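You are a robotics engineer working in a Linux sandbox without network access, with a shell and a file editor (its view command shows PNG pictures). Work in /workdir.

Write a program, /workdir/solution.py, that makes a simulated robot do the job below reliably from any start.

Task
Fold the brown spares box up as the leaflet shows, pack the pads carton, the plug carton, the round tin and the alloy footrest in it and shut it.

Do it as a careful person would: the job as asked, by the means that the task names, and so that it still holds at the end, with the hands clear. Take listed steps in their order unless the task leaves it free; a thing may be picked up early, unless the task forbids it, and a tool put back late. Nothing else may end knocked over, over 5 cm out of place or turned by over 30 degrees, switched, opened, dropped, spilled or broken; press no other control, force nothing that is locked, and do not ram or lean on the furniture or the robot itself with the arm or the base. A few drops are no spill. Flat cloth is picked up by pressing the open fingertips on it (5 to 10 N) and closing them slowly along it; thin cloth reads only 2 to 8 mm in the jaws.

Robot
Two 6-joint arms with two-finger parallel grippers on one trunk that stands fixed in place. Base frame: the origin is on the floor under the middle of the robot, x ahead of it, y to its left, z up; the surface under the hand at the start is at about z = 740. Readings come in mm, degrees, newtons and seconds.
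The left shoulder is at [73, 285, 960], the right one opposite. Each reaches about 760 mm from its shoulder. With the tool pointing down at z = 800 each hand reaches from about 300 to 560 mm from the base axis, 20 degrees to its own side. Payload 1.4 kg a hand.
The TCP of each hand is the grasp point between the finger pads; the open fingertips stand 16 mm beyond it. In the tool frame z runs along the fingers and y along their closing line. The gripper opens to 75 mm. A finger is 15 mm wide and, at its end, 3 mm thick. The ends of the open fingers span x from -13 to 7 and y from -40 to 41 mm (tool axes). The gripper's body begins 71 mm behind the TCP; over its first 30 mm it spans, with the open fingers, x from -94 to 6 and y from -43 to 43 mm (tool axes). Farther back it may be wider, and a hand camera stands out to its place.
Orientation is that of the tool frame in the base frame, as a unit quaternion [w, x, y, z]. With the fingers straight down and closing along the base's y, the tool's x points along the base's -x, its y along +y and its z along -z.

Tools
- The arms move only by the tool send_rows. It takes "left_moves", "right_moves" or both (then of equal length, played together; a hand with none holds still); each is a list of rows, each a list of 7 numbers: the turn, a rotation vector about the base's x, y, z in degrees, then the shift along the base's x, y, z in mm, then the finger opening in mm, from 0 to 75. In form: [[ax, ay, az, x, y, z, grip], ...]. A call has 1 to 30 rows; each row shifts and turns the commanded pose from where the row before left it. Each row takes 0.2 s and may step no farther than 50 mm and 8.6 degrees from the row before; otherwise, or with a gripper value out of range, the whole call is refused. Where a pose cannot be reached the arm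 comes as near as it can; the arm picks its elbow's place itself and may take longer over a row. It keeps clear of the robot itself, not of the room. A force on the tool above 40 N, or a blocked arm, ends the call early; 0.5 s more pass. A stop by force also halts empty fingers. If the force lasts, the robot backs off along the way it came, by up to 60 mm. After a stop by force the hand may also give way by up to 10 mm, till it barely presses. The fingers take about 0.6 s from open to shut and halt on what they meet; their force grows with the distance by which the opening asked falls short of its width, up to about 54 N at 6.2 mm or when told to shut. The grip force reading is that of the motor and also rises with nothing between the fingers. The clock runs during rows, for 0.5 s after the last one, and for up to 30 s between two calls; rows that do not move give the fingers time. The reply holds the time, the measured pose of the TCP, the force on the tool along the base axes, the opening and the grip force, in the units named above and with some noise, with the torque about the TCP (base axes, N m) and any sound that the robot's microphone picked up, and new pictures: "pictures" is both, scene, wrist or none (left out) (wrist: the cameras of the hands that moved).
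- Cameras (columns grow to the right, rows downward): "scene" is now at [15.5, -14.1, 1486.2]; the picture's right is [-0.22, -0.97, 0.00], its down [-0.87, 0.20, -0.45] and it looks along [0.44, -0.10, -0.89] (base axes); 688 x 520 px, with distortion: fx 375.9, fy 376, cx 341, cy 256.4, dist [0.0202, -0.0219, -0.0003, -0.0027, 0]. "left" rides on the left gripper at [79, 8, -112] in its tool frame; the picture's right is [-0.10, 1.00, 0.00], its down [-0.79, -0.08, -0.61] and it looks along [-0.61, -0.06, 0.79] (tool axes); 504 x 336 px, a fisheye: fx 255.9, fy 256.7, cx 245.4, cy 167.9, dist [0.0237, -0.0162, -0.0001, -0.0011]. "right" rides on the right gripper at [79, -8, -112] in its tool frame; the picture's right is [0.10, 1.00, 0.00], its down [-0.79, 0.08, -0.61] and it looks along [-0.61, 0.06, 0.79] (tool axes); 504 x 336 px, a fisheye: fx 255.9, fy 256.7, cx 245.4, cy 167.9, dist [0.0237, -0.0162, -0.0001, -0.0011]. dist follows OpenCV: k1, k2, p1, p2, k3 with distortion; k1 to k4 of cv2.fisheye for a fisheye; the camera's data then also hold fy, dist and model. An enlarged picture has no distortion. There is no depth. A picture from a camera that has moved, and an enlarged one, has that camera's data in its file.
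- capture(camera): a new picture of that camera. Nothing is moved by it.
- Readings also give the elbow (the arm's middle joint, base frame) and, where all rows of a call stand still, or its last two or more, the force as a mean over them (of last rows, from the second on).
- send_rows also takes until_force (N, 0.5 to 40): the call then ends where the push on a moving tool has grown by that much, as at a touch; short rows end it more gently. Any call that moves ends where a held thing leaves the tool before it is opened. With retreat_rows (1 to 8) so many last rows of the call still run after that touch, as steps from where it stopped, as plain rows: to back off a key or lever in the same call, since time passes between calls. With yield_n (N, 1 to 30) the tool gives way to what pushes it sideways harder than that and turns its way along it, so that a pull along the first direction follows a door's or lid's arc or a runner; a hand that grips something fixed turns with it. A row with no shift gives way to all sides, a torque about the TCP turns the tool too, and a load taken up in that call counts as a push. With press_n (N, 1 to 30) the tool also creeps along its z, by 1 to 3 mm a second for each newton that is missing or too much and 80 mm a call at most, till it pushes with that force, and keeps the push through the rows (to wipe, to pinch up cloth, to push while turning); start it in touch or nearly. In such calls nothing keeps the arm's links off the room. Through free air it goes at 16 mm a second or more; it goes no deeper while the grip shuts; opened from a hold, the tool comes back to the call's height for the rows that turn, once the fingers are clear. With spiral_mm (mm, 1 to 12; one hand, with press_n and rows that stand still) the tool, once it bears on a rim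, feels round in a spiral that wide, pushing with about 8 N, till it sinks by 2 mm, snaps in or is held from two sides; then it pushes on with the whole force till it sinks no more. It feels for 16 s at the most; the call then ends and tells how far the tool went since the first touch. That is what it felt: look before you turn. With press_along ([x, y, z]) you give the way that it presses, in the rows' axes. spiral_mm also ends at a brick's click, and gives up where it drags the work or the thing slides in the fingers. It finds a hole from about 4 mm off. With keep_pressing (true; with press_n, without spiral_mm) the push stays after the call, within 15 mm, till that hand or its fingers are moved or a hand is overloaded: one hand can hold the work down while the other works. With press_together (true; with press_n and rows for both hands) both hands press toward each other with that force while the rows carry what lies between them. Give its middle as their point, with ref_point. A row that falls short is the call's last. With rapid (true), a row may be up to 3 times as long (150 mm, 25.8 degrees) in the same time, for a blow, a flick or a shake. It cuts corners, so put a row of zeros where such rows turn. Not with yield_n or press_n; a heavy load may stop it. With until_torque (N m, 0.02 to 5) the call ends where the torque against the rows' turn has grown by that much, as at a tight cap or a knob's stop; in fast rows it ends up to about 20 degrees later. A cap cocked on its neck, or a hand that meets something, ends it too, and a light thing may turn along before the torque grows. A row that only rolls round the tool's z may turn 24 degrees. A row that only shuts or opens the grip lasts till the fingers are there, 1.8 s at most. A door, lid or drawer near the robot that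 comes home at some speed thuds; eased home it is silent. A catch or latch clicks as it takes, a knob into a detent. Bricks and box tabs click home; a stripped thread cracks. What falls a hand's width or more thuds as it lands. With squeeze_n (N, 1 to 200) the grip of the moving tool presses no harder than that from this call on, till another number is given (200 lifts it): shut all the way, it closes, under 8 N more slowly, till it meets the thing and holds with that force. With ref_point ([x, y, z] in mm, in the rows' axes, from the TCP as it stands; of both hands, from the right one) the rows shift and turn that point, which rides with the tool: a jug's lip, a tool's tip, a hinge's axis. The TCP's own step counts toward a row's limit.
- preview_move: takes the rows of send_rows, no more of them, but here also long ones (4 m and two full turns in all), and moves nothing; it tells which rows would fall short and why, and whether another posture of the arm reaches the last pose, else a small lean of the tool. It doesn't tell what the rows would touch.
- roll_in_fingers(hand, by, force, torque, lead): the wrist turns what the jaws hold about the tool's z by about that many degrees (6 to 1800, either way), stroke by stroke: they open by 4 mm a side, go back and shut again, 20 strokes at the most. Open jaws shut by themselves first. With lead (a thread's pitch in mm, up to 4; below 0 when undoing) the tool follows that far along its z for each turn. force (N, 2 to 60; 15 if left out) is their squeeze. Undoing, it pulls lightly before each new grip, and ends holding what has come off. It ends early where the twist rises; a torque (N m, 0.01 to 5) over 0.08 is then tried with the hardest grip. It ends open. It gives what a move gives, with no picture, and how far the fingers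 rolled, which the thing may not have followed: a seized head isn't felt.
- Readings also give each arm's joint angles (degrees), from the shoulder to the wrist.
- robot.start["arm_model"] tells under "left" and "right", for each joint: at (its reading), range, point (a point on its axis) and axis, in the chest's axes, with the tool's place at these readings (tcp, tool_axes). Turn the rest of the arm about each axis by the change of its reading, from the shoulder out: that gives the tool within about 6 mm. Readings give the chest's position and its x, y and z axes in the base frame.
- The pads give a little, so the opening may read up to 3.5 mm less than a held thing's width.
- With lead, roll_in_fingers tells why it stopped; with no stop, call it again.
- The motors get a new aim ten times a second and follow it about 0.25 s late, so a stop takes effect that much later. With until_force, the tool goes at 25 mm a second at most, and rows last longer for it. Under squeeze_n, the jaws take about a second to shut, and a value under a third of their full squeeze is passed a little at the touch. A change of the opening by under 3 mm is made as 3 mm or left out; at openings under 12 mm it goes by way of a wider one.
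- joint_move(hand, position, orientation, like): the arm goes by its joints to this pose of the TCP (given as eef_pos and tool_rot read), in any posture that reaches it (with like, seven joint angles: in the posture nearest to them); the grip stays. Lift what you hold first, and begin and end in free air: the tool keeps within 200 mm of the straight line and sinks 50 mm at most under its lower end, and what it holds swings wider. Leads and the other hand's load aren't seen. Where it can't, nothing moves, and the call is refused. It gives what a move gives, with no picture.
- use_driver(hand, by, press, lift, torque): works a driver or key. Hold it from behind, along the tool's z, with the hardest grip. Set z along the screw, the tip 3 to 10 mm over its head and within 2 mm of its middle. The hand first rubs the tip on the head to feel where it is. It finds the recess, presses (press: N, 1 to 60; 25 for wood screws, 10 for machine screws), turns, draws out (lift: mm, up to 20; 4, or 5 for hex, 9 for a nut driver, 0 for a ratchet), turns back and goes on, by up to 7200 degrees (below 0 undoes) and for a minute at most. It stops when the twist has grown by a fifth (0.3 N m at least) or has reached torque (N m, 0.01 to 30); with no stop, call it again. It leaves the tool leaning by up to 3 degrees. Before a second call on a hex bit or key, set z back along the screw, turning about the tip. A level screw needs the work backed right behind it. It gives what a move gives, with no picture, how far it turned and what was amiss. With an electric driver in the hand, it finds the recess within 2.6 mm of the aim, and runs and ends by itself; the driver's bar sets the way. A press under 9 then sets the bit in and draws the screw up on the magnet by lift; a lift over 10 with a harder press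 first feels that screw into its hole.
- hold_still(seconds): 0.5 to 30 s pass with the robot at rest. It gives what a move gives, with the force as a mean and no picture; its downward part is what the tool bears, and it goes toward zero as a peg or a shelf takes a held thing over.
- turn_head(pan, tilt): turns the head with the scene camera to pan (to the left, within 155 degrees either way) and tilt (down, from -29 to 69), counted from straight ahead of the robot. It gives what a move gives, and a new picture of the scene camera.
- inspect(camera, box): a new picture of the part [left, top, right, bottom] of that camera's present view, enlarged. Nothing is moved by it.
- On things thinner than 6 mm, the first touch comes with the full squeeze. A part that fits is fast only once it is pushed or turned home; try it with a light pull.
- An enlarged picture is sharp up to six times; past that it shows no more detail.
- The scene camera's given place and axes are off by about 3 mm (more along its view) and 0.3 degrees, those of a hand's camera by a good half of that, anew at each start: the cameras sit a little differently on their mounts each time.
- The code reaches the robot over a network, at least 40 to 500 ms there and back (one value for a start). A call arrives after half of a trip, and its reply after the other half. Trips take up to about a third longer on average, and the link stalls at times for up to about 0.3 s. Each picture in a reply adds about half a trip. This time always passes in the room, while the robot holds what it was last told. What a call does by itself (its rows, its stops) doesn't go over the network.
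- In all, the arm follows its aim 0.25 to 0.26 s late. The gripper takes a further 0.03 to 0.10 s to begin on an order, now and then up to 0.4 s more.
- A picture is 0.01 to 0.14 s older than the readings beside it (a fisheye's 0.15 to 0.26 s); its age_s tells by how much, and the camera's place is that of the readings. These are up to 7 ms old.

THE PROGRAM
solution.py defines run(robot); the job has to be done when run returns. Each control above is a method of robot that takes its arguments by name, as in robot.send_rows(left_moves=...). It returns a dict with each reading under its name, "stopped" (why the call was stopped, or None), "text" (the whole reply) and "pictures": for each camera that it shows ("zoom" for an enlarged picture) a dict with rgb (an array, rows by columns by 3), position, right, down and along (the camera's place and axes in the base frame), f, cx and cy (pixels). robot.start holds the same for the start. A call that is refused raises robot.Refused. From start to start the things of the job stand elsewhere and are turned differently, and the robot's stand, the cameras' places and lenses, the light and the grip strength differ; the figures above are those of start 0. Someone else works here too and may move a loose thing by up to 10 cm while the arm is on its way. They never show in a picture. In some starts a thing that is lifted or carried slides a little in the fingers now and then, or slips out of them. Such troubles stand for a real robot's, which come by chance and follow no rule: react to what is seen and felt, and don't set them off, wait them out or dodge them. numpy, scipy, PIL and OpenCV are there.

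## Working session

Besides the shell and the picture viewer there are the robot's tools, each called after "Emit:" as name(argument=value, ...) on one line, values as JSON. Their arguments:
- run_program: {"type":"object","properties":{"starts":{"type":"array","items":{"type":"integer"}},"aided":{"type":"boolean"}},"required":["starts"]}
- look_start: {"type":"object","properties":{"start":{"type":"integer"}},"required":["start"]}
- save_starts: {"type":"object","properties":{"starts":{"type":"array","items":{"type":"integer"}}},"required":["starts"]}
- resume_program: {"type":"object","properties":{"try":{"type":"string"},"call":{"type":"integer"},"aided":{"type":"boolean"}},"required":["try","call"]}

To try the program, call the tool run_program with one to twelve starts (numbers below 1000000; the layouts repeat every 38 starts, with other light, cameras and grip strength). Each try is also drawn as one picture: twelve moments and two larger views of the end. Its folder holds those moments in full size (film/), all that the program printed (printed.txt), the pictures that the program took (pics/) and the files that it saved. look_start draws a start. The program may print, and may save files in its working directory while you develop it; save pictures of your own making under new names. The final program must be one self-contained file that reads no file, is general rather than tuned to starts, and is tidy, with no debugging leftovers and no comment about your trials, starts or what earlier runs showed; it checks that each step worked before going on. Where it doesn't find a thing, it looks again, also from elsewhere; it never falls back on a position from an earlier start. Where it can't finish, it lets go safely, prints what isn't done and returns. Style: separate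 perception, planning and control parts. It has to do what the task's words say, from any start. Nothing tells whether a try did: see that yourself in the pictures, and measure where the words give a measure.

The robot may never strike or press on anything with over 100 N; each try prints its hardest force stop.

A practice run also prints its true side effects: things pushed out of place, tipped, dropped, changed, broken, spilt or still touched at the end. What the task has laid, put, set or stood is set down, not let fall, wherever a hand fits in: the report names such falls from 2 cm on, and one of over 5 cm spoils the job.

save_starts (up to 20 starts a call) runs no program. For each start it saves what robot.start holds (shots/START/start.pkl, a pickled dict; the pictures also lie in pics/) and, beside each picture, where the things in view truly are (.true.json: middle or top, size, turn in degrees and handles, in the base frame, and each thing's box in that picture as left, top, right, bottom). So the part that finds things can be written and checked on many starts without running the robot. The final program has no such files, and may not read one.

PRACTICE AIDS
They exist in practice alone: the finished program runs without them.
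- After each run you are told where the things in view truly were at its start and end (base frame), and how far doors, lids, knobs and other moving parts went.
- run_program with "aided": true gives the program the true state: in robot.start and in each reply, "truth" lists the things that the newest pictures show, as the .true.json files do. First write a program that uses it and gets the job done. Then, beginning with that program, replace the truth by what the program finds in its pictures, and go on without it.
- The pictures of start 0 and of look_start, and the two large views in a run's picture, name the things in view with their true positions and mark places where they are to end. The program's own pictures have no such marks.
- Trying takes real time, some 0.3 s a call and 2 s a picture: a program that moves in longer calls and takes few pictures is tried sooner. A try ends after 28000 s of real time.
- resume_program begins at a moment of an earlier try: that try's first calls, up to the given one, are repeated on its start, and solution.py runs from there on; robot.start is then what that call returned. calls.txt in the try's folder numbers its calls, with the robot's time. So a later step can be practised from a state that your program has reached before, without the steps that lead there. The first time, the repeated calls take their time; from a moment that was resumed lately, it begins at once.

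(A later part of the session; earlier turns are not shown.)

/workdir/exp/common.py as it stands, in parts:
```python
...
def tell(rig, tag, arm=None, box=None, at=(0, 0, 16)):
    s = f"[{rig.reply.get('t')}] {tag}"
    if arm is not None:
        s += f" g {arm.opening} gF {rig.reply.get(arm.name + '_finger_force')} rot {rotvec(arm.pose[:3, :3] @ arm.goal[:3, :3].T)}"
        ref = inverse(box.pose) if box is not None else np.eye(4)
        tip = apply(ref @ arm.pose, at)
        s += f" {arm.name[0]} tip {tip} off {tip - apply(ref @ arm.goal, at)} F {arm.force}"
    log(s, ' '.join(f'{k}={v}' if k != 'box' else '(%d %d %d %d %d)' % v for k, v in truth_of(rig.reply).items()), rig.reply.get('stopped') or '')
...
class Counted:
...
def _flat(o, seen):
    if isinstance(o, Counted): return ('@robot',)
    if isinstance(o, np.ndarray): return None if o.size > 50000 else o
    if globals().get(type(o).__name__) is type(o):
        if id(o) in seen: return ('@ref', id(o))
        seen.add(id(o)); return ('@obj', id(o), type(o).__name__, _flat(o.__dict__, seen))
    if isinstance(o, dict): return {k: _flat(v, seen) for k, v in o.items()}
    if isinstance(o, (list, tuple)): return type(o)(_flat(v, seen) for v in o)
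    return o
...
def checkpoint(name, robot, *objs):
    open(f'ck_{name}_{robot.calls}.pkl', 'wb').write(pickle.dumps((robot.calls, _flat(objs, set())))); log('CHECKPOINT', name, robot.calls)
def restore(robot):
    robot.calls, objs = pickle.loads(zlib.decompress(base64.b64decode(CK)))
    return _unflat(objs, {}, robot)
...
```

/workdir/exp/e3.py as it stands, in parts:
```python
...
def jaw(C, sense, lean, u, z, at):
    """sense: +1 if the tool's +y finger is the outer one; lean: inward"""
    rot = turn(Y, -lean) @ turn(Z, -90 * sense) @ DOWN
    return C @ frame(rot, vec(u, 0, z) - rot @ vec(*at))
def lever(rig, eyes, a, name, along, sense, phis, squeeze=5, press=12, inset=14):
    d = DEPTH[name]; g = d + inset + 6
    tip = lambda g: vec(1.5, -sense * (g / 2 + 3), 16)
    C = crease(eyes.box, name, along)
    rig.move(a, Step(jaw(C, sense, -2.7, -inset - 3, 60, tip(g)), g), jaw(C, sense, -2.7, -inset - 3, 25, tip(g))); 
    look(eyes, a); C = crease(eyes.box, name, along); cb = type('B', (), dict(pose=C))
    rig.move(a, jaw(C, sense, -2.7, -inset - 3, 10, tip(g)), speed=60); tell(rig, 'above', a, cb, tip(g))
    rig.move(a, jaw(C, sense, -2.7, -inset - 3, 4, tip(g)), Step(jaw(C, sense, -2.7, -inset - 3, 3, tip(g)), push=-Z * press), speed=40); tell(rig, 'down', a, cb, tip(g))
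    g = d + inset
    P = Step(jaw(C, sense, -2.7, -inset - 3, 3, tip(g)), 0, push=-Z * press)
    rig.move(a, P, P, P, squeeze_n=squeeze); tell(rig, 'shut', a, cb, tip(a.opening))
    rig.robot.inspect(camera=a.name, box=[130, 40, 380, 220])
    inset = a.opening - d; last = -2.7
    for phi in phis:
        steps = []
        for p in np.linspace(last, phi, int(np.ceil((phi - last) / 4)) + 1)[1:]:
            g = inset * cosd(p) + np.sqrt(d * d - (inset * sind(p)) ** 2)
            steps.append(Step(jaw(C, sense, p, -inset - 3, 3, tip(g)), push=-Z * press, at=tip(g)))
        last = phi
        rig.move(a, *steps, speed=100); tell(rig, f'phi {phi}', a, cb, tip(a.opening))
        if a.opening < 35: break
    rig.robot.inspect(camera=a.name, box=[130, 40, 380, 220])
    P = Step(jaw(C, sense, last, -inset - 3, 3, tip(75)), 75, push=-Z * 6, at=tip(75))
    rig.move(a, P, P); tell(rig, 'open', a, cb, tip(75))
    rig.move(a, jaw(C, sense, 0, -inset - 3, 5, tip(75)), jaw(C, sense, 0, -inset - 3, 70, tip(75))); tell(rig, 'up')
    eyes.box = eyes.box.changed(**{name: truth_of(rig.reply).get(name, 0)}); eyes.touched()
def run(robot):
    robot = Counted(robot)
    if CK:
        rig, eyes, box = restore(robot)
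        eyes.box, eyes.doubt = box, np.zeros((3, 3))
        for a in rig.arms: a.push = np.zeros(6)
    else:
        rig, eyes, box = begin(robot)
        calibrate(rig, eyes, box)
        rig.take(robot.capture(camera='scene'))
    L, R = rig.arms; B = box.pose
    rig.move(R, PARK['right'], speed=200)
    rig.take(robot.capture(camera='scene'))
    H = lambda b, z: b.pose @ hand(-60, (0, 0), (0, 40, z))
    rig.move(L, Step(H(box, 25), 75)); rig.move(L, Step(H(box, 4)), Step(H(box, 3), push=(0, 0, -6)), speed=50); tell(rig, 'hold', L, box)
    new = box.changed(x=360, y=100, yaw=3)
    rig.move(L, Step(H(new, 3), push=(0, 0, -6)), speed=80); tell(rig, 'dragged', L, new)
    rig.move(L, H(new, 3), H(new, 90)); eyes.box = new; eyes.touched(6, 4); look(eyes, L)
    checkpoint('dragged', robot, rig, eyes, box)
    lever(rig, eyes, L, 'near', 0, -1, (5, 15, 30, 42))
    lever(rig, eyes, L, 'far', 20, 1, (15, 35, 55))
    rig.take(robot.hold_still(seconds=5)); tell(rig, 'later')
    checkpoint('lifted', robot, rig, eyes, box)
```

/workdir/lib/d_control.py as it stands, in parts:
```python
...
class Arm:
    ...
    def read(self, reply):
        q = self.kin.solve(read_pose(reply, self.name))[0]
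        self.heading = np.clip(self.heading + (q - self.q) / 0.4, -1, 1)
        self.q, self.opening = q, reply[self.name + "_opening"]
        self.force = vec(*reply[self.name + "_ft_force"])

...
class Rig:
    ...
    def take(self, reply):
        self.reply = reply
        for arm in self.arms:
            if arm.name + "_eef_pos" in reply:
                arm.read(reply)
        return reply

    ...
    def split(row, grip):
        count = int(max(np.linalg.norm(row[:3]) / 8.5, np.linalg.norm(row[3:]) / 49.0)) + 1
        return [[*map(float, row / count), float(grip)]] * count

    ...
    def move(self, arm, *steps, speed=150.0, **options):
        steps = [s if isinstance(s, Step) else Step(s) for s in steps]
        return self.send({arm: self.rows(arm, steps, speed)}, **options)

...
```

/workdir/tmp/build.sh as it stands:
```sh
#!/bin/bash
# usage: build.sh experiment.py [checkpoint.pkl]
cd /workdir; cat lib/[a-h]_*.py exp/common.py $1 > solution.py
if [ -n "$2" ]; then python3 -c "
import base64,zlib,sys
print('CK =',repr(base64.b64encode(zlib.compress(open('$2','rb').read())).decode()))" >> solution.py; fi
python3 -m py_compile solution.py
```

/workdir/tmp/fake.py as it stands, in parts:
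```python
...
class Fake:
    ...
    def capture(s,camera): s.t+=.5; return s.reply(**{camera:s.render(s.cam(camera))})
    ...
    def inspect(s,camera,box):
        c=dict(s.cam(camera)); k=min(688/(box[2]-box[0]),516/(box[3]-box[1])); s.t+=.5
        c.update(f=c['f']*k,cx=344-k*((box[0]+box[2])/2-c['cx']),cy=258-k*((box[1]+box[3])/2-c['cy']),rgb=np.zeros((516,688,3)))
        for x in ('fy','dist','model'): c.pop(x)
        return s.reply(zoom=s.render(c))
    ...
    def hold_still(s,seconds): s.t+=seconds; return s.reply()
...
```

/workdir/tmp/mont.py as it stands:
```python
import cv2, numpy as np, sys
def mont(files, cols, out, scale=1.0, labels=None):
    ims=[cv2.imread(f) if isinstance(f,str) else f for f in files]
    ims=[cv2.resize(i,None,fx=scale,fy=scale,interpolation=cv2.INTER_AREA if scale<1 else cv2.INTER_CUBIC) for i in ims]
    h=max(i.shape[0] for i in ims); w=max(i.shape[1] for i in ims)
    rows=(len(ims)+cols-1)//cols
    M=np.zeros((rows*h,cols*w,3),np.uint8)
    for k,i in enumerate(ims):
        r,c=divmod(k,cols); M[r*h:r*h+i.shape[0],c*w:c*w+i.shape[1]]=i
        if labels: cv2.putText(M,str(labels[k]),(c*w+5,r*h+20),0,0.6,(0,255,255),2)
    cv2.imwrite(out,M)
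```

```bash
cd /workdir && python3 - <<'EOF'
s=open('exp/common.py').read()
s=s.replace("    if isinstance(o, np.ndarray): return None","    if type(o).__name__ in ('function', 'Fit'): return None\n    if isinstance(o, np.ndarray): return None")
open('exp/common.py','w').write(s)
EOF
tmp/build.sh exp/e3.py && python3 tmp/fake.py 31; tail -18 /tmp/dry/log.txt | cut -c1-140; tmp/build.sh exp/e3.py runs/009_start31/ck_cal_22.pkl
```

```text
look right True n 267 sup 0.88 miss [ 1.5 -1.7 -0.8 -0.   0.2 -0.2] box 431.9 76.9 -3.0 {}
[47.2] hold g 75.0 gF 0 rot [0.5 1.8 0. ] l tip [ -8.3  43.5 -11.4] off [ -8.3   3.5 -14.4] F [0. 0. 0.]  
[49.0] dragged g 75.0 gF 0 rot [0.4 1.3 0. ] l tip [-6.1 43.8 -6.9] off [-6.1  3.8 -9.9] F [0. 0. 0.]  
look left False n 40 sup 0.20 miss [ 1.   2.1 -1.  -0.   0.   0.1] box 360.0 100.0 3.0 {}
CHECKPOINT dragged 29
look left False n 33 sup 0.34 miss [ 1.   2.1 -1.  -0.   0.   0.1] box 360.0 100.0 3.0 {}
[55.2] above g 72.9 gF 0 rot [-0.1  0.1  0.2] l tip [-17.   -0.2  10. ] off [-0.  -0.2  0. ] F [0. 0. 0.]  
[56.8] down g 72.9 gF 0 rot [1.1 2.3 0.3] l tip [ -7.2  -9.1 -11.7] off [  9.8  -9.1 -14.7] F [0. 0. 0.]  
[58.2] shut g 0.0 gF 0 rot [1.1 2.4 0.2] l tip [ 26.9  -8.7 -12. ] off [ 10.5  -8.7 -13.4] F [0. 0. 0.]  
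[60.1] phi 5 g 0.0 gF 0 rot [ 0.9  1.2 -0.1] l tip [54.9 -6.9 -8.9] off [  5.   -6.9 -11.9] F [0. 0. 0.]  
[62.0] open g 75.0 gF 0 rot [ 0.5  1.2 -0. ] l tip [54.2 -4.3 -3.4] off [ 4.3 -4.3 -6.4] F [0. 0. 0.]  
[63.8] up  
look left False n 83 sup 0.48 miss [ 1.   2.1 -1.  -0.   0.   0.1] box 360.0 100.0 3.0 {}
[68.7] above g 72.9 gF 0 rot [ 0.1 -0.1 -0. ] l tip [-17.2  -0.3  10.3] off [-0.2 -0.3  0.3] F [0. 0. 0.]  
[70.3] down g 72.9 gF 0 rot [0.7 4.4 0. ] l tip [-37.2   6.1 -27.5] off [-20.2   6.1 -30.5] F [0. 0. 0.]  
[71.7] shut g 0.0 gF 0 rot [0.7 4.4 0. ] l tip [ -3.9   6.6 -31.9] off [-20.4   6.6 -33.3] F [0. 0. 0.]  
[74.2] phi 15 g 0.0 gF 0 rot [0.7 7.3 0.1] l tip [ 16.7  11.2 -37.5] off [-33.2  11.2 -40.5] F [0. 0. 0.]  
[76.1] open g 75.0 gF 0 rot [0.3 3.  0. ] l tip [ 35.8   3.  -16.4] off [-14.1   3.  -19.4] F [0. 0. 0.]  Traceback (most recent call last):
  File "/workdir/tmp/fake.py", line 53, in <module>
    S['run'](f); print('dry run ended: t',round(f.t),'calls',f.calls,'pics',f.pics)
    ~~~~~~~~^^^
  File "solution.py", line 983, in run
    lever(rig, eyes, L, 'far', 20, 1, (15, 35, 55))
    ~~~~~^^^^^^^^^^^^^^^^^^^^^^^^^^^^^^^^^^^^^^^^^^
  File "solution.py", line 961, in lever
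    rig.move(a, jaw(C, sense, 0, -inset - 3, 5, tip(75)), jaw(C, sense, 0, -inset - 3, 70, tip(75))); tell(rig, 'up')
    ~~~~~~~~^^^^^^^^^^^^^^^^^^^^^^^^^^^^^^^^^^^^^^^^^^^^^^^^^^^^^^^^^^^^^^^^^^^^^^^^^^^^^^^^^^^^^^^^
  File "solution.py", line 724, in move
    return self.send({arm: self.rows(arm, steps, speed)}, **options)
                           ~~~~~~~~~^^^^^^^^^^^^^^^^^^^
  File "solution.py", line 698, in rows
    raise Failure("the %s arm cannot reach %s" % (arm.name, np.round(step.pose[:3, 3])))
Failure: the left arm cannot reach [541. 128. 826.]
```

```bash
cd /workdir && sed -i 's/inset = a.opening - d; last/inset = np.clip(a.opening - d, 0, 22); last/' exp/e3.py && tmp/build.sh exp/e3.py runs/009_start31/ck_cal_22.pkl
```

```text
(no output)
```

Emit:
resume_program(try="009_start31", call=22, aided=true)

```text
start 31: the program ran to its end; ended at 99 s after 32 calls; force stops 0; side effects: none; picture: runs/010_start31/film.png
truly, at the start (base frame, mm): brown spares box middle [432.0, 77.0, 741.0], turned -3.0 degrees; pads carton middle [396.0, -259.0, 750.0], turned 18.0 degrees; brown spares box inside top [432.0, 79.0, 743.0], turned -3.0 degrees; plug carton middle [460.0, -370.0, 750.0], turned -86.0 degrees; round tin middle [233.0, -145.0, 750.0], turned 157.0 degrees; alloy footrest middle [436.0, -174.0, 750.0], turned -15.0 degrees; brown spares box left side middle [314.0, 84.0, 741.0], turned to 0.0 degrees (shut 90.0, open 0.0); brown spares box left front ear middle [308.0, -29.0, 741.0], turned to -0.0 degrees (shut 90.0, open 0.0); brown spares box left back ear middle [320.0, 196.0, 741.0], turned to 0.0 degrees (shut 90.0, open 0.0); brown spares box front wall middle [426.0, -36.0, 741.0], turned to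 -0.0 degrees (shut 90.0, open 0.0); brown spares box wall top middle [424.0, -66.0, 741.0], turned to -0.0 degrees (shut 90.0, open 0.0); brown spares box inner wall middle [423.0, -95.0, 741.0], turned to -0.0 degrees (shut 90.0, open 0.0); brown spares box back wall middle [438.0, 191.0, 741.0], turned to -0.0 degrees (shut 90.0, open 0.0); brown spares box left lid wing middle [336.0, 308.0, 741.0], turned to 0.0 degrees (shut 90.0, open 0.0); brown spares box right side middle [550.0, 71.0, 741.0], turned to 0.0 degrees (shut 90.0, open 0.0); brown spares box right front ear middle [544.0, -41.0, 741.0], turned to -0.0 degrees (shut 90.0, open 0.0)
truly, at the end (base frame, mm): brown spares box middle [381.0, 78.0, 741.0], turned -5.0 degrees; pads carton middle [396.0, -259.0, 750.0], turned 18.0 degrees; brown spares box inside top [381.0, 80.0, 743.0], turned -5.0 degrees; plug carton middle [460.0, -370.0, 750.0], turned -86.0 degrees; round tin middle [233.0, -145.0, 750.0], turned 157.0 degrees; alloy footrest middle [436.0, -174.0, 750.0], turned -15.0 degrees; brown spares box right side middle [499.0, 67.0, 742.0], turned to 0.1 degrees (shut 90.0, open 0.0); brown spares box right back ear middle [509.0, 179.0, 742.0], turned to 0.2 degrees (shut 90.0, open 0.0); brown spares box right front ear middle [488.0, -45.0, 742.0], turned to 0.2 degrees (shut 90.0, open 0.0); brown spares box back wall middle [392.0, 191.0, 742.0], turned to 0.0 degrees (shut 90.0, open 0.0); brown spares box front wall middle [370.0, -35.0, 742.0], turned to 0.0 degrees (shut 90.0, open 0.0); brown spares box right lid wing middle [510.0, 291.0, 742.0], turned to 0.0 degrees (shut 90.0, open 0.0); brown spares box wall top middle [367.0, -65.0, 742.0], turned to 0.0 degrees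 (shut 90.0, open 0.0); brown spares box lid middle [402.0, 298.0, 742.0], turned to -0.0 degrees (shut 90.0, open 0.0); brown spares box inner wall middle [365.0, -94.0, 742.0], turned to 0.0 degrees (shut 90.0, open 0.0); brown spares box left side middle [264.0, 89.0, 743.0], turned to 3.4 degrees (shut 90.0, open 0.0)
truly, parts that move: brown spares box left side turns from 90 (shut) to 0 (open) degrees: 0 at the start, 0 to 19.5 on the way, 3.4 at the end; brown spares box left front ear turns from 90 (shut) to 0 (open) degrees: -0 at the start, -0 to -0 on the way, -0 at the end; brown spares box left back ear turns from 90 (shut) to 0 (open) degrees: 0 at the start, 0 to 0.1 on the way, 0.1 at the end; brown spares box front wall turns from 90 (shut) to 0 (open) degrees: -0 at the start, -0 to 0.1 on the way, 0 at the end; brown spares box wall top turns from 90 (shut) to 0 (open) degrees: -0 at the start, -0 to -0 on the way, 0 at the end; brown spares box inner wall turns from 90 (shut) to 0 (open) degrees: -0 at the start, -0 to -0 on the way, 0 at the end; brown spares box back wall turns from 90 (shut) to 0 (open) degrees: -0 at the start, -0 to 0.1 on the way, 0 at the end; brown spares box left lid wing turns from 90 (shut) to 0 (open) degrees: 0 at the start, 0 to 0 on the way, 0 at the end
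```

```bash
cd /workdir; cut -c1-210 runs/010_start31/log.txt; cat > tmp/pics.py <<'EOF'
import sys,glob; sys.path.insert(0,'/workdir/tmp')
from mont import mont
import cv2,numpy as np
run=glob.glob(f'/workdir/runs/{int(sys.argv[1].split("_")[0]):03d}_*{sys.argv[1].partition("_")[2]}')[0]; pat=sys.argv[2].split(','); cols=int(sys.argv[3]) if len(sys.argv)>3 else 3; w=int(sys.argv[4]) if len(sys.argv)>4 else 440
fs=sorted({f for p in pat for f in glob.glob(f'{run}/pics/*{p}*.png')})
ims=[]
for f in fs:
    i=cv2.imread(f); i=(255*(i/255.)**0.8).astype(np.uint8); ims.append(cv2.resize(i,None,fx=w/i.shape[1],fy=w/i.shape[1],interpolation=cv2.INTER_AREA))
mont(ims,cols,'/workdir/tmp/o.png',labels=[f.split('/')[-1][:-4] for f in fs]); print(len(fs))
EOF
python3 tmp/pics.py 10 zoom,_left 3
```

```text
[52.1] hold g 74.9 gF 0.0 rot [ 0.2  0.4 -0.2] l tip [-3.5 38.8  3.8] off [-3.5 -1.2  0.8] F [-2.9  1.   9.7] (432 77 741 -3 0) 
[54.2] dragged g 74.9 gF 0.0 rot [-1.6 -2.4 -0.5] l tip [14.4 34.1  5.1] off [14.4 -5.9  2.1] F [ 7.3 -2.5  4.1] (379 84 741 -5 0) 
look left True n 140 sup 0.94 miss [-30.3   7.1   0.1   0.4   0.7   7.8] box 383.3 90.1 -4.7 {}
CHECKPOINT dragged 29
look left True n 108 sup 0.99 miss [ 3.1 -2.6  0.8 -0.5 -0.   0.1] box 381.7 91.1 -4.8 {}
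[61.0] above g 75.1 gF 0.0 rot [0.4 0.5 0.6] l tip [-14.2  -3.1   9.3] off [ 2.8 -3.1 -0.7] F [1.  0.2 3.3] (378 84 741 -5 0) 
[62.7] down g 74.9 gF 0.1 rot [0.3 0.4 0.3] l tip [-13.5  -2.3   4.6] off [ 3.5 -2.3  1.6] F [-0.3  1.7 17.6] (378 84 741 -5 0) 
[64.2] shut g 61.7 gF 10.6 rot [1.4 0.6 0.3] l tip [-9.9 -4.2  3.9] off [ 4.5 -4.2  1. ] F [-4.7  1.2 13.1] (375 84 741 -5 0) 
[65.9] phi 5 g 58.9 gF 7.2 rot [ 1.4 -0.2  0.1] l tip [-8.  -4.4  3.7] off [ 2.4 -4.4  0.6] F [-4.9  1.2 13.4] (376 84 741 -5 0) near=8.1 
[67.4] phi 15 g 58.3 gF 4.4 rot [ 1.5  0.3 -0. ] l tip [-7.7 -3.8  4. ] off [ 2.6 -3.8  0.6] F [-4.6  1.5 12.5] (376 84 741 -5 0) near=19.5 
[69.0] phi 30 g 47.3 gF 0.1 rot [ 0.7 -0.1  0. ] l tip [-5.7 -3.7  5.3] off [ 0.4 -3.7 -1. ] F [-2.7  2.  10.2] (374 84 741 -5 0) near=3.4 
[71.4] phi 42 g 6.7 gF 0.2 rot [-0.5 -0.4 -1. ] l tip [ 4.5 -1.4  6.4] off [ -3.2  -1.4 -14.1] F [-4.8  1.9  5.8] (370 83 741 -6 0) near=3.4 
[73.3] open g 74.5 gF 0.0 rot [0.8 3.9 0.8] l tip [ 5.1 -1.3  5.4] off [16.9 -1.3  2.4] F [ 5.5 -4.6  3. ] (371 83 741 -6 0) near=3.4 
[76.0] up (372 85 741 -6 0) near=3.4 
look left True n 89 sup 1.00 miss [ 6.  -1.5 -1.2 -0.4 -0.7  0.8] box 376.0 94.1 -5.6 {}
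[80.9] above g 72.0 gF 0.1 rot [0.4 0.7 0.3] l tip [-20.6   3.2   6.1] off [-3.6  3.2 -3.9] F [ 9.5 -5.9 -2.1] (372 85 741 -6 0) near=3.4 
[82.5] down g 71.8 gF 0.0 rot [ 0.4  0.2 -0.2] l tip [-19.1   2.    2.5] off [-2.1  2.  -0.5] F [ 2.1 -1.9 13.9] (372 85 741 -6 0) near=3.4 
[84.0] shut g 64.3 gF 3.9 rot [ 0.2 -0.6 -0.3] l tip [-14.7   1.6   2.2] off [ 1.   1.6 -0.8] F [ 3.2 -0.6  9.3] (373 85 741 -6 0) near=3.4 
[87.0] phi 15 g 43.7 gF 0.0 rot [ 0.6  0.6 -0.2] l tip [-9.3  2.2  2. ] off [-4.6  2.2 -3.6] F [ 3.2 -1.8  8.2] (375 84 741 -5 0) near=3.4 
[88.8] phi 35 g 12.2 gF 0.1 rot [-0.1  1.6 -0.5] l tip [-2.1  1.9  2.8] off [ -8.    1.9 -14.4] F [ 5.2 -2.7 -1.3] (381 83 741 -5 0) near=3.4 
[90.8] open g 74.7 gF 0.0 rot [-0.1 -1.5  0.1] l tip [-7.9  1.2  1.9] off [ 6.5  1.2 -1.1] F [-1.1  1.6  1.7] (375 82 741 -5 0) near=3.4 
[93.4] up (381 78 741 -5 0) near=3.4 
[99.2] later (381 78 741 -5 0) near=3.4 
CHECKPOINT lifted 54
7
```

View /workdir/tmp/o.png

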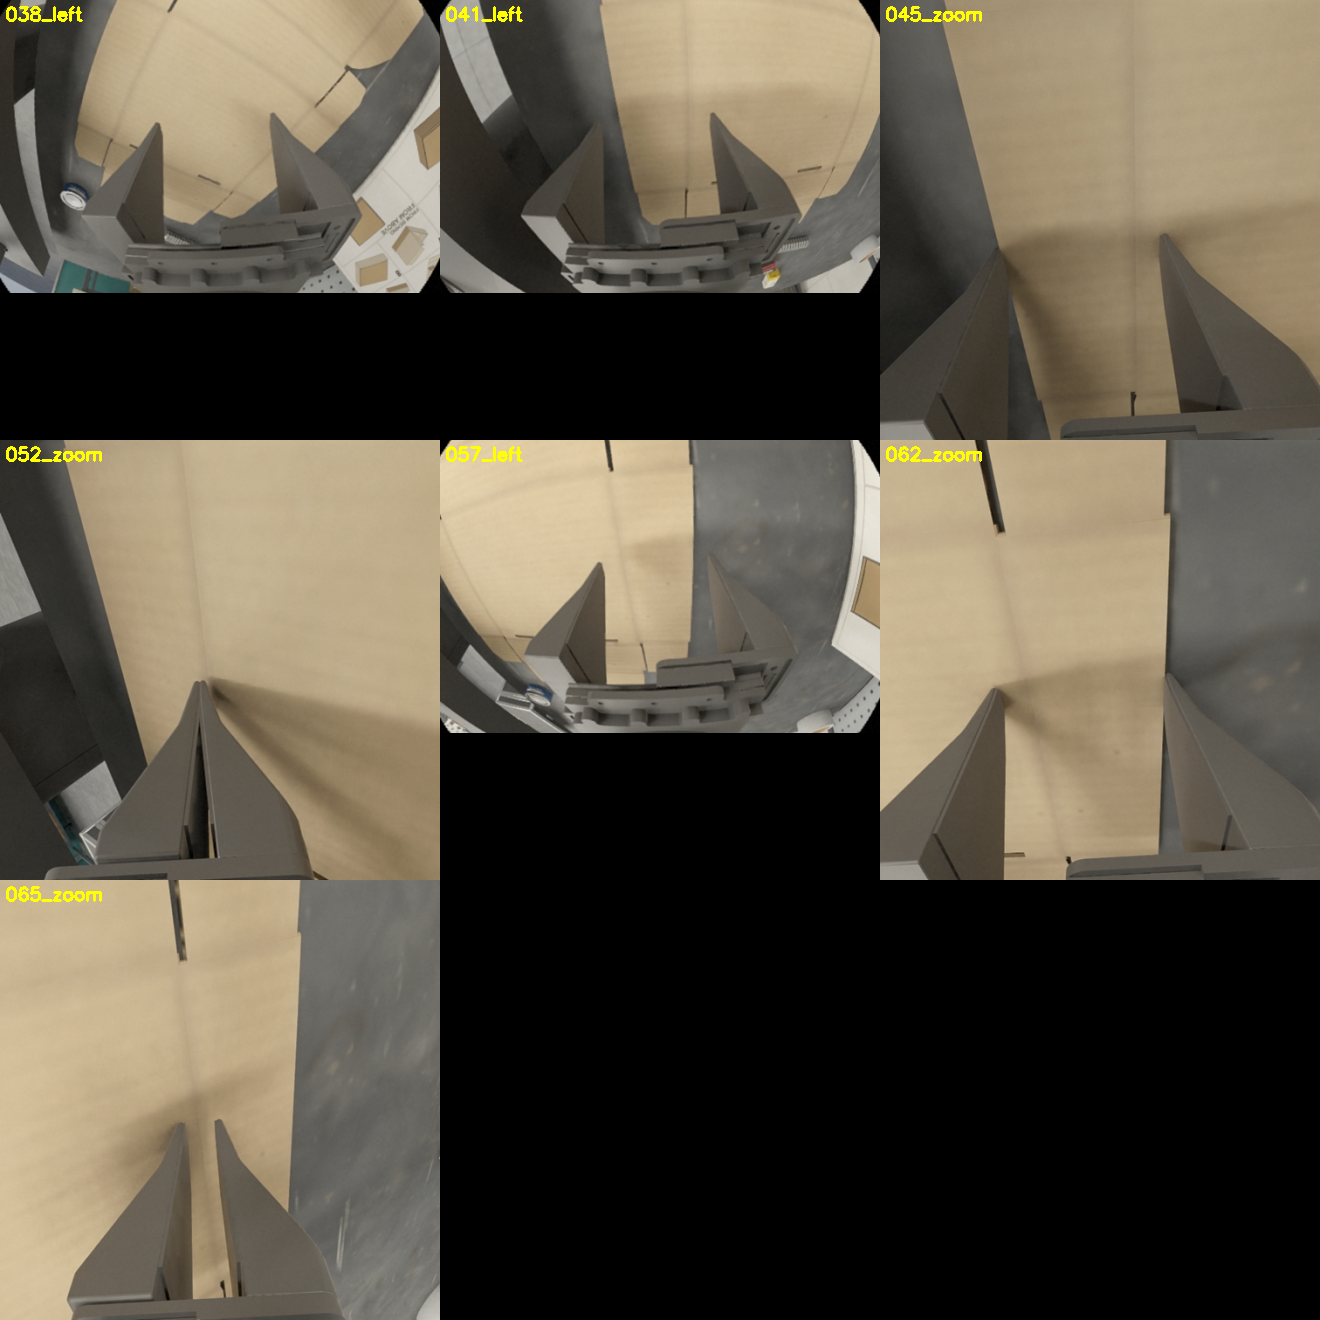

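```bash
cd /workdir && sed -n '20,34p' runs/010_start31/calls.txt | tr '\n' ';'; ls runs/010_start31; python3 - <<'EOF'
s=open('exp/e3.py').read()
s=s[:s.index("def run(robot)")]
s=s.replace("rig.robot.inspect(camera=a.name, box=[130, 40, 380, 220])\n    inset","inset")
s+='''def run(robot):
    robot = Counted(robot)
    rig, eyes, box = restore(robot)
    L, R = rig.arms
    rig.take(robot.capture(camera='scene'))
    lever(rig, eyes, L, 'near', 0, -1, (40,), squeeze=10, press=20)
    lever(rig, eyes, L, 'far', 20, 1, (55,), squeeze=10, press=20)
    lever(rig, eyes, L, 'far_wing', 235, 1, (55,), squeeze=8, press=16, inset=20)
    rig.take(robot.hold_still(seconds=5)); tell(rig, 'later')
    checkpoint('lifted', robot, rig, eyes, box)
'''
open('exp/e3.py','w').write(s)
EOF
tmp/build.sh exp/e3.py runs/010_start31/ck_dragged_29.pkl
```

```text
20 39.7 s capture;21 42.8 s send_rows;22 43.2 s capture;23 46.6 s send_rows;24 47.0 s capture;25 50.0 s send_rows;26 52.1 s send_rows;27 54.2 s send_rows;28 56.1 s send_rows;29 56.4 s capture;30 59.2 s send_rows;31 59.5 s capture;32 61.0 s send_rows;33 62.7 s send_rows;34 64.2 s send_rows;calls.txt
ck_dragged_29.pkl
ck_lifted_54.pkl
film
film.png
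log.txt
pics
printed.txt
solution.py
```

Emit:
resume_program(try="010_start31", call=29, aided=true)

```text
start 31: the program ran to its end; ended at 114 s after 29 calls; force stops 0; side effects: none; picture: runs/011_start31/film.png
truly, at the start (base frame, mm): brown spares box middle [432.0, 77.0, 741.0], turned -3.0 degrees; pads carton middle [396.0, -259.0, 750.0], turned 18.0 degrees; brown spares box inside top [432.0, 79.0, 743.0], turned -3.0 degrees; plug carton middle [460.0, -370.0, 750.0], turned -86.0 degrees; round tin middle [233.0, -145.0, 750.0], turned 157.0 degrees; alloy footrest middle [436.0, -174.0, 750.0], turned -15.0 degrees; brown spares box left side middle [314.0, 84.0, 741.0], turned to 0.0 degrees (shut 90.0, open 0.0); brown spares box left front ear middle [308.0, -29.0, 741.0], turned to -0.0 degrees (shut 90.0, open 0.0); brown spares box left back ear middle [320.0, 196.0, 741.0], turned to 0.0 degrees (shut 90.0, open 0.0); brown spares box front wall middle [426.0, -36.0, 741.0], turned to -0.0 degrees (shut 90.0, open 0.0); brown spares box wall top middle [424.0, -66.0, 741.0], turned to -0.0 degrees (shut 90.0, open 0.0); brown spares box inner wall middle [423.0, -95.0, 741.0], turned to -0.0 degrees (shut 90.0, open 0.0); brown spares box back wall middle [438.0, 191.0, 741.0], turned to -0.0 degrees (shut 90.0, open 0.0); brown spares box left lid wing middle [336.0, 308.0, 741.0], turned to 0.0 degrees (shut 90.0, open 0.0); brown spares box right side middle [550.0, 71.0, 741.0], turned to 0.0 degrees (shut 90.0, open 0.0); brown spares box right front ear middle [544.0, -41.0, 741.0], turned to -0.0 degrees (shut 90.0, open 0.0)
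truly, at the end (base frame, mm): brown spares box middle [379.0, 84.0, 742.0], turned -9.0 degrees; pads carton middle [396.0, -259.0, 750.0], turned 18.0 degrees; brown spares box inside top [379.0, 85.0, 743.0], turned -9.0 degrees; plug carton middle [460.0, -370.0, 750.0], turned -86.0 degrees; round tin middle [233.0, -145.0, 750.0], turned 157.0 degrees; alloy footrest middle [436.0, -174.0, 750.0], turned -15.0 degrees; brown spares box right lid wing middle [519.0, 289.0, 743.0], turned to 4.0 degrees (shut 90.0, open 0.0); brown spares box lid middle [412.0, 302.0, 741.0], turned to 0.0 degrees (shut 90.0, open 0.0); brown spares box right back ear middle [512.0, 177.0, 746.0], turned to 0.2 degrees (shut 90.0, open 0.0); brown spares box lid flap middle [428.0, 405.0, 742.0], turned to 0.2 degrees (shut 90.0, open 0.0); brown spares box back wall middle [396.0, 196.0, 742.0], turned to -0.0 degrees (shut 90.0, open 0.0); brown spares box left lid wing middle [306.0, 322.0, 742.0], turned to 0.3 degrees (shut 90.0, open 0.0); brown spares box right side middle [495.0, 66.0, 746.0], turned to 9.2 degrees (shut 90.0, open 0.0); brown spares box left back ear middle [279.0, 213.0, 743.0], turned to 0.1 degrees (shut 90.0, open 0.0); leaflet middle [751.0, 163.0, 873.0], turned -78.0 degrees; brown spares box left side middle [262.0, 101.0, 743.0], turned to 3.3 degrees (shut 90.0, open 0.0)
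truly, parts that move: brown spares box left side turns from 90 (shut) to 0 (open) degrees: 0 at the start, 0 to 3.3 on the way, 3.3 at the end; brown spares box left front ear turns from 90 (shut) to 0 (open) degrees: -0 at the start, -0 to -0 on the way, 0 at the end; brown spares box left back ear turns from 90 (shut) to 0 (open) degrees: 0 at the start, 0 to 0.1 on the way, 0.1 at the end; brown spares box front wall turns from 90 (shut) to 0 (open) degrees: -0 at the start, -0 to 0.5 on the way, 0.1 at the end; brown spares box wall top turns from 90 (shut) to 0 (open) degrees: -0 at the start, -0 to -0 on the way, -0 at the end; brown spares box inner wall turns from 90 (shut) to 0 (open) degrees: -0 at the start, -0 to -0 on the way, -0 at the end; brown spares box back wall turns from 90 (shut) to 0 (open) degrees: -0 at the start, -0.3 to 0.1 on the way, -0 at the end; brown spares box left lid wing turns from 90 (shut) to 0 (open) degrees: 0 at the start, 0 to 0.3 on the way, 0.3 at the end
```

```bash
cd /workdir; cut -c1-210 runs/011_start31/log.txt; python3 tmp/pics.py 11 zoom 3
```

```text
look left True n 109 sup 0.99 miss [ 2.6 -2.7  1.  -0.4 -0.1  0. ] box 381.9 91.1 -4.8 {}
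[61.4] above g 75.1 gF 0.1 rot [ 0.4  0.6 -0. ] l tip [-12.9  -2.    9.3] off [ 4.1 -2.  -0.7] F [0.9 0.4 2.9] (378 84 741 -5 0) 
[63.4] down g 74.9 gF 0.1 rot [ 0.4  0.7 -0. ] l tip [-12.9  -1.1   3.9] off [ 4.1 -1.1  0.9] F [ 1.7 -1.1 25.5] (378 84 741 -5 0) 
[64.9] shut g 62.8 gF 9.7 rot [1.5 0.8 0.1] l tip [-10.2  -2.6   3.4] off [ 4.8 -2.6  0.5] F [-5.3  2.4 22.3] (375 84 741 -5 0) 
[68.0] phi 40 g 32.2 gF 0.0 rot [ 0.2  0.  -0.3] l tip [-4.7 -0.7  4.8] off [-2.5 -0.7 -7.1] F [-1.4  0.6 14.1] (374 83 741 -5 0) near=3.1 
[70.4] open g 74.5 gF 0.1 rot [-0.1  2.9  0.9] l tip [-0.7 -0.1  5.9] off [12.2 -0.1  2.9] F [ 5.2 -4.4  2.6] (371 83 741 -5 0) near=3.1 
[73.1] up (371 84 742 -6 0) near=3.1 
look left True n 90 sup 1.00 miss [ 7.   0.3  0.1 -0.5 -1.1  0.6] box 375.2 93.7 -5.4 {}
[77.9] above g 74.9 gF 0.1 rot [0.5 0.8 0.3] l tip [-20.9   3.9   5.4] off [-3.9  3.9 -4.6] F [10.8 -5.3 -1.1] (371 84 742 -6 0) near=3.1 
[79.9] down g 74.5 gF 0.1 rot [ 1.1  0.3 -0.2] l tip [-20.3   3.5   1.5] off [-3.3  3.5 -1.5] F [-0.3 -0.8 22.7] (371 84 742 -6 0) near=3.1 
[81.4] shut g 67.7 gF 6.1 rot [ 0.8 -0.5 -0.4] l tip [-18.3   2.7   1.1] off [-0.9  2.7 -1.9] F [ 7.  -3.5 17.4] (373 84 741 -5 0) near=3.1 
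[85.8] phi 55 g 13.0 gF 0.0 rot [-0.4  1.2 -1.2] l tip [-12.1   3.8  -0.1] off [ -7.8   3.8 -22.3] F [ 2.6  0.7 10.7] (369 84 741 -6 0) far=9.2 near=3.2 
[88.2] open g 74.7 gF 0.0 rot [-0.2 -1.  -0. ] l tip [-13.6   1.6   2.5] off [ 4.2  1.6 -0.5] F [ 0.   0.5 -1.3] (365 85 741 -6 0) far=9.2 near=3.2 
[91.2] up (373 79 741 -6 0) far=9.2 near=3.2 
look left True n 149 sup 0.99 miss [-3.6  9.5  0.5  0.5 -0.3  0.7] box 376.3 87.2 -6.2 {}
[96.0] above g 72.0 gF 0.0 rot [-0.  -0.1 -0.3] l tip [-24.   -0.5  11.6] off [-1.  -0.5  1.6] F [-7.2  0.7  1.9] (373 79 741 -6 0) far=9.2 near=3.2 
[97.9] down g 71.6 gF 0.0 rot [-0.  -0.1 -0.3] l tip [-23.4  -1.4   3. ] off [-0.4 -1.4 -0. ] F [-1.8 -0.3 18.8] (373 79 741 -6 0) far=9.2 near=3.2 
[99.3] shut g 62.5 gF 10.6 rot [ 0.1 -0.5 -0.3] l tip [-20.1  -1.5   2.3] off [ 1.8 -1.5 -0.6] F [ 7.   0.4 14. ] (374 79 742 -7 0) far=9.2 near=3.2 
[103.2] phi 55 g 21.8 gF 0.0 rot [-0.3  1.6 -0.2] l tip [-23.2  -1.3  -0.1] off [-11.1  -1.3 -15.6] F [ 3.4 -1.   8.8] (372 78 742 -7 0) far_wing=4.0 far=9.2 near=3.2 
[105.4] open g 74.7 gF 0.1 rot [-0.8 -0.3 -0.1] l tip [-20.2  -1.8   2.8] off [ 0.7 -1.8 -0.2] F [-3.9 -0.4  0.8] (371 78 742 -6 0) far_wing=4.0 far=9.2 near=3.3 
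[108.5] up (379 84 742 -9 0) far_wing=4.0 far=9.2 near=3.3 
[114.3] later (379 84 742 -9 0) far_wing=4.0 far=9.2 near=3.3 
CHECKPOINT lifted 58
3
```

```bash
cd /workdir && python3 - <<'EOF'
s=open('exp/e3.py').read()
s=s[:s.index("def run(robot)")]
s=s.replace("if a.opening < 35: break","if a.opening < d - 6: break")
s=s.replace("rig.move(a, P, P, P, squeeze_n=squeeze); tell(rig, 'shut', a, cb, tip(a.opening))","rig.move(a, P, P, P, squeeze_n=squeeze); tell(rig, 'shut', a, cb, tip(a.opening))\n    rig.take(rig.robot.hold_still(seconds=1)); tell(rig, 'wait', a, cb, tip(a.opening))")
s=s.replace("rig.robot.inspect(camera=a.name, box=[130, 40, 380, 220])\n    P","P")
s=s.replace("        if a.opening < d","        if phi == 12: rig.robot.inspect(camera=a.name, box=[245 + 60 * sense - 40, 95, 245 + 60 * sense + 40, 155])\n        if a.opening < d")
s=s.replace("    rig.move(a, jaw(C, sense, 0, -inset - 3, 5, tip(75)), jaw(C, sense, 0, -inset - 3, 70, tip(75))); tell(rig, 'up')","    rig.move(a, jaw(C, sense, last, -inset - 3, 5, tip(75)), jaw(C, sense, last, -inset - 3, 25, tip(75)), jaw(C, sense, 0, -inset - 3, 70, tip(75))); tell(rig, 'up')")
s+='''def run(robot):
    robot = Counted(robot)
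    rig, eyes, box = restore(robot)
    L, R = rig.arms
    rig.take(robot.capture(camera='scene'))
    lever(rig, eyes, L, 'far', 20, 1, (2, 7, 12, 16, 20, 24, 28, 32, 38, 45), squeeze=12, press=22)
    lever(rig, eyes, L, 'far', 20, 1, (2, 12.1, 20, 28, 36, 45, 55), squeeze=7, press=18)
    rig.take(robot.hold_still(seconds=5)); tell(rig, 'later')
    checkpoint('lifted', robot, rig, eyes, box)
'''
open('exp/e3.py','w').write(s)
EOF
tmp/build.sh exp/e3.py runs/010_start31/ck_dragged_29.pkl
```

```text
(no output)
```

Emit:
resume_program(try="010_start31", call=29, aided=true)

```text
start 31: the program ran to its end; ended at 111 s after 32 calls; force stops 0; side effects: none; picture: runs/012_start31/film.png
truly, at the start (base frame, mm): brown spares box middle [432.0, 77.0, 741.0], turned -3.0 degrees; pads carton middle [396.0, -259.0, 750.0], turned 18.0 degrees; brown spares box inside top [432.0, 79.0, 743.0], turned -3.0 degrees; plug carton middle [460.0, -370.0, 750.0], turned -86.0 degrees; round tin middle [233.0, -145.0, 750.0], turned 157.0 degrees; alloy footrest middle [436.0, -174.0, 750.0], turned -15.0 degrees; brown spares box left side middle [314.0, 84.0, 741.0], turned to 0.0 degrees (shut 90.0, open 0.0); brown spares box left front ear middle [308.0, -29.0, 741.0], turned to -0.0 degrees (shut 90.0, open 0.0); brown spares box left back ear middle [320.0, 196.0, 741.0], turned to 0.0 degrees (shut 90.0, open 0.0); brown spares box front wall middle [426.0, -36.0, 741.0], turned to -0.0 degrees (shut 90.0, open 0.0); brown spares box wall top middle [424.0, -66.0, 741.0], turned to -0.0 degrees (shut 90.0, open 0.0); brown spares box inner wall middle [423.0, -95.0, 741.0], turned to -0.0 degrees (shut 90.0, open 0.0); brown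 spares box back wall middle [438.0, 191.0, 741.0], turned to -0.0 degrees (shut 90.0, open 0.0); brown spares box left lid wing middle [336.0, 308.0, 741.0], turned to 0.0 degrees (shut 90.0, open 0.0); brown spares box right side middle [550.0, 71.0, 741.0], turned to 0.0 degrees (shut 90.0, open 0.0); brown spares box right front ear middle [544.0, -41.0, 741.0], turned to -0.0 degrees (shut 90.0, open 0.0)
truly, at the end (base frame, mm): brown spares box middle [373.0, 85.0, 742.0], turned -5.0 degrees; pads carton middle [396.0, -259.0, 750.0], turned 18.0 degrees; brown spares box inside top [373.0, 87.0, 743.0], turned -5.0 degrees; plug carton middle [460.0, -370.0, 750.0], turned -86.0 degrees; round tin middle [233.0, -145.0, 750.0], turned 157.0 degrees; alloy footrest middle [436.0, -174.0, 750.0], turned -15.0 degrees; brown spares box right side middle [487.0, 74.0, 754.0], turned to 28.7 degrees (shut 90.0, open 0.0); brown spares box right back ear middle [498.0, 186.0, 754.0], turned to 0.1 degrees (shut 90.0, open 0.0); brown spares box right front ear middle [476.0, -38.0, 754.0], turned to -0.0 degrees (shut 90.0, open 0.0); brown spares box back wall middle [383.0, 198.0, 742.0], turned to -0.0 degrees (shut 90.0, open 0.0); brown spares box front wall middle [362.0, -28.0, 742.0], turned to 0.3 degrees (shut 90.0, open 0.0); brown spares box right lid wing middle [501.0, 299.0, 742.0], turned to 0.0 degrees (shut 90.0, open 0.0); brown spares box wall top middle [359.0, -57.0, 742.0], turned to -0.0 degrees (shut 90.0, open 0.0); leaflet middle [751.0, 163.0, 873.0], turned -78.0 degrees; brown spares box inner wall middle [356.0, -87.0, 742.0], turned to -0.0 degrees (shut 90.0, open 0.0); brown spares box lid middle [394.0, 305.0, 741.0], turned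 to 0.0 degrees (shut 90.0, open 0.0)
truly, parts that move: brown spares box left side turns from 90 (shut) to 0 (open) degrees: 0 at the start, 0 to 0.1 on the way, 0.1 at the end; brown spares box left front ear turns from 90 (shut) to 0 (open) degrees: -0 at the start, -0 to -0 on the way, -0 at the end; brown spares box left back ear turns from 90 (shut) to 0 (open) degrees: 0 at the start, 0 to 0.1 on the way, 0.1 at the end; brown spares box front wall turns from 90 (shut) to 0 (open) degrees: -0 at the start, -0 to 0.4 on the way, 0.3 at the end; brown spares box wall top turns from 90 (shut) to 0 (open) degrees: -0 at the start, -0 to -0 on the way, -0 at the end; brown spares box inner wall turns from 90 (shut) to 0 (open) degrees: -0 at the start, -0 to -0 on the way, -0 at the end; brown spares box back wall turns from 90 (shut) to 0 (open) degrees: -0 at the start, -0 to 0.2 on the way, -0 at the end; brown spares box left lid wing turns from 90 (shut) to 0 (open) degrees: 0 at the start, 0 to 0 on the way, 0 at the end
```

```bash
cd /workdir; cut -c1-210 runs/012_start31/log.txt | sed 's/off \[[^]]*\]//'; python3 tmp/pics.py 12 zoom 3
```

```text
look left True n 96 sup 1.00 miss [ 2.5 -3.9  0.2 -0.4 -0.9 -0.1] box 382.3 91.0 -4.7 {}
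[61.4] above g 75.1 gF 0.1 rot [-0.1  0.  -0.2] l tip [-17.8  -1.2  13.2]  F [ 0.  -0.3  2.6] (378 84 741 -5 0) 
[63.7] down g 74.5 gF 0.1 rot [ 0.4  0.5 -0.2] l tip [-20.2  -0.3   2.7]  F [-6.8  1.4 24.9] (378 84 741 -5 0) 
[65.1] shut g 65.0 gF 9.2 rot [ 0.  -0.3 -0.3] l tip [-15.6  -0.6   1.3]  F [ 6.7 -2.6 19.8] (380 84 741 -5 0) 
[67.0] wait g 65.0 gF 8.7 rot [ 0.  -0.3 -0.3] l tip [-15.6  -0.6   1.3]  F [ 5.4 -3.2 20. ] (380 84 741 -5 0) 
[68.3] phi 2 g 64.8 gF 8.4 rot [-0.1  0.2 -0.3] l tip [-15.8  -1.2   1.4]  F [ 4.6 -3.3 19. ] (380 84 741 -5 0) far=5.8 
[70.0] phi 7 g 61.2 gF 16.2 rot [-0.1 -0.1 -0.3] l tip [-13.8  -0.5   1.2]  F [ 4.  -3.3 18.8] (379 84 741 -5 0) far=11.5 
[71.3] phi 12 g 60.8 gF 13.4 rot [-0.3  0.1 -0.4] l tip [-14.2  -0.4   1.1]  F [ 3.9 -1.8 18.4] (379 84 741 -5 0) far=17.4 
[72.8] phi 16 g 60.5 gF 11.0 rot [-0.1  0.3 -0.5] l tip [-14.5  -0.7   0.9]  F [ 2.3 -1.  19.7] (379 84 741 -5 0) far=21.9 
[73.9] phi 20 g 60.1 gF 8.9 rot [-0.2  0.4 -0.5] l tip [-14.4  -0.3   0.8]  F [ 1.3 -0.7 19.4] (379 84 741 -5 0) far=26.5 
[75.7] phi 24 g 45.5 gF 0.2 rot [ 0.2  0.2 -0.2] l tip [-10.3   0.5   0.6]  F [-0.7  0.2 19.1] (379 84 741 -5 0) far=9.0 
[77.6] open g 74.3 gF 0.0 rot [-0.3 -1.6 -0.1] l tip [-8.6 -0.9  2.3]  F [-4.4  2.4  6. ] (380 83 741 -5 0) far=9.0 
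[79.9] up (379 84 741 -5 0) far=9.0 
look left True n 87 sup 1.00 miss [-1.6  0.3 -0.3 -0.3 -0.3 -0.1] box 383.5 91.7 -4.7 {}
[83.2] above g 74.7 gF 0.1 rot [ 0.1  0.5 -0.1] l tip [-20.3   0.7   9.7]  F [-5.4  0.8  1.5] (379 84 741 -5 0) far=9.0 
[85.5] down g 74.3 gF 0.1 rot [ 0.4  0.4 -0.3] l tip [-20.1   0.4   2.6]  F [-1.  -0.4 19.8] (379 84 741 -5 0) far=9.0 
[86.9] shut g 63.5 gF 6.3 rot [-0.  -0.2 -0.3] l tip [-15.7   0.3   1.2]  F [ 2.6 -2.  14.7] (380 84 741 -5 0) far=9.5 
[88.8] wait g 63.4 gF 5.6 rot [-0.1 -0.1 -0.3] l tip [-15.6   0.3   1.3]  F [ 3.  -2.1 14.2] (380 84 741 -5 0) far=9.5 
[90.0] phi 2 g 63.2 gF 4.5 rot [-0.1  0.3 -0.3] l tip [-16.2  -0.4   1.2]  F [ 4.5 -3.2 14.8] (380 84 741 -5 0) far=14.6 
[92.0] phi 12.1 g 57.1 gF 4.5 rot [-0.1  0.4 -0.4] l tip [-13.   -0.4   1. ]  F [ 1.9 -1.7 15. ] (377 84 741 -5 0) far=25.7 
[93.8] phi 20 g 54.0 gF 7.1 rot [-0.1  0.4 -0.5] l tip [-11.7  -0.6   1.2]  F [ 2.9 -1.8 14.4] (376 84 741 -5 0) far=33.1 
[95.6] phi 28 g 50.2 gF 5.4 rot [-0.2 -0.5 -0.2] l tip [-9.5 -0.3  1. ]  F [ 0.8 -0.9 13.7] (374 85 741 -5 0) far=36.5 
[97.3] phi 36 g 48.2 gF 5.9 rot [-0.4 -0.9 -0.6] l tip [-8.3 -0.9  1.9]  F [ 2.3 -1.4 13.1] (374 85 741 -5 0) far=44.7 
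[98.8] phi 45 g 48.2 gF 6.1 rot [-0.6 -0.5 -1.3] l tip [-9.6 -0.8  1.2]  F [-0.4 -0.2 14.4] (374 85 741 -5 0) far=53.4 
[100.3] phi 55 g 48.1 gF 6.2 rot [-0.2 -1.2 -1.2] l tip [-10.2  -0.6   1.2]  F [ 1.1  1.  15.2] (374 85 741 -5 0) far=64.1 
[102.1] open g 74.7 gF 0.0 rot [ 0.1 -1.  -0.7] l tip [-7.9 -1.1  2.7]  F [ 0.2  0.5 -0.9] (374 85 741 -5 0) far=28.7 
[105.4] up (373 85 742 -5 0) far=28.7 
[111.2] later (373 85 742 -5 0) far=28.7 
CHECKPOINT lifted 61
1
```

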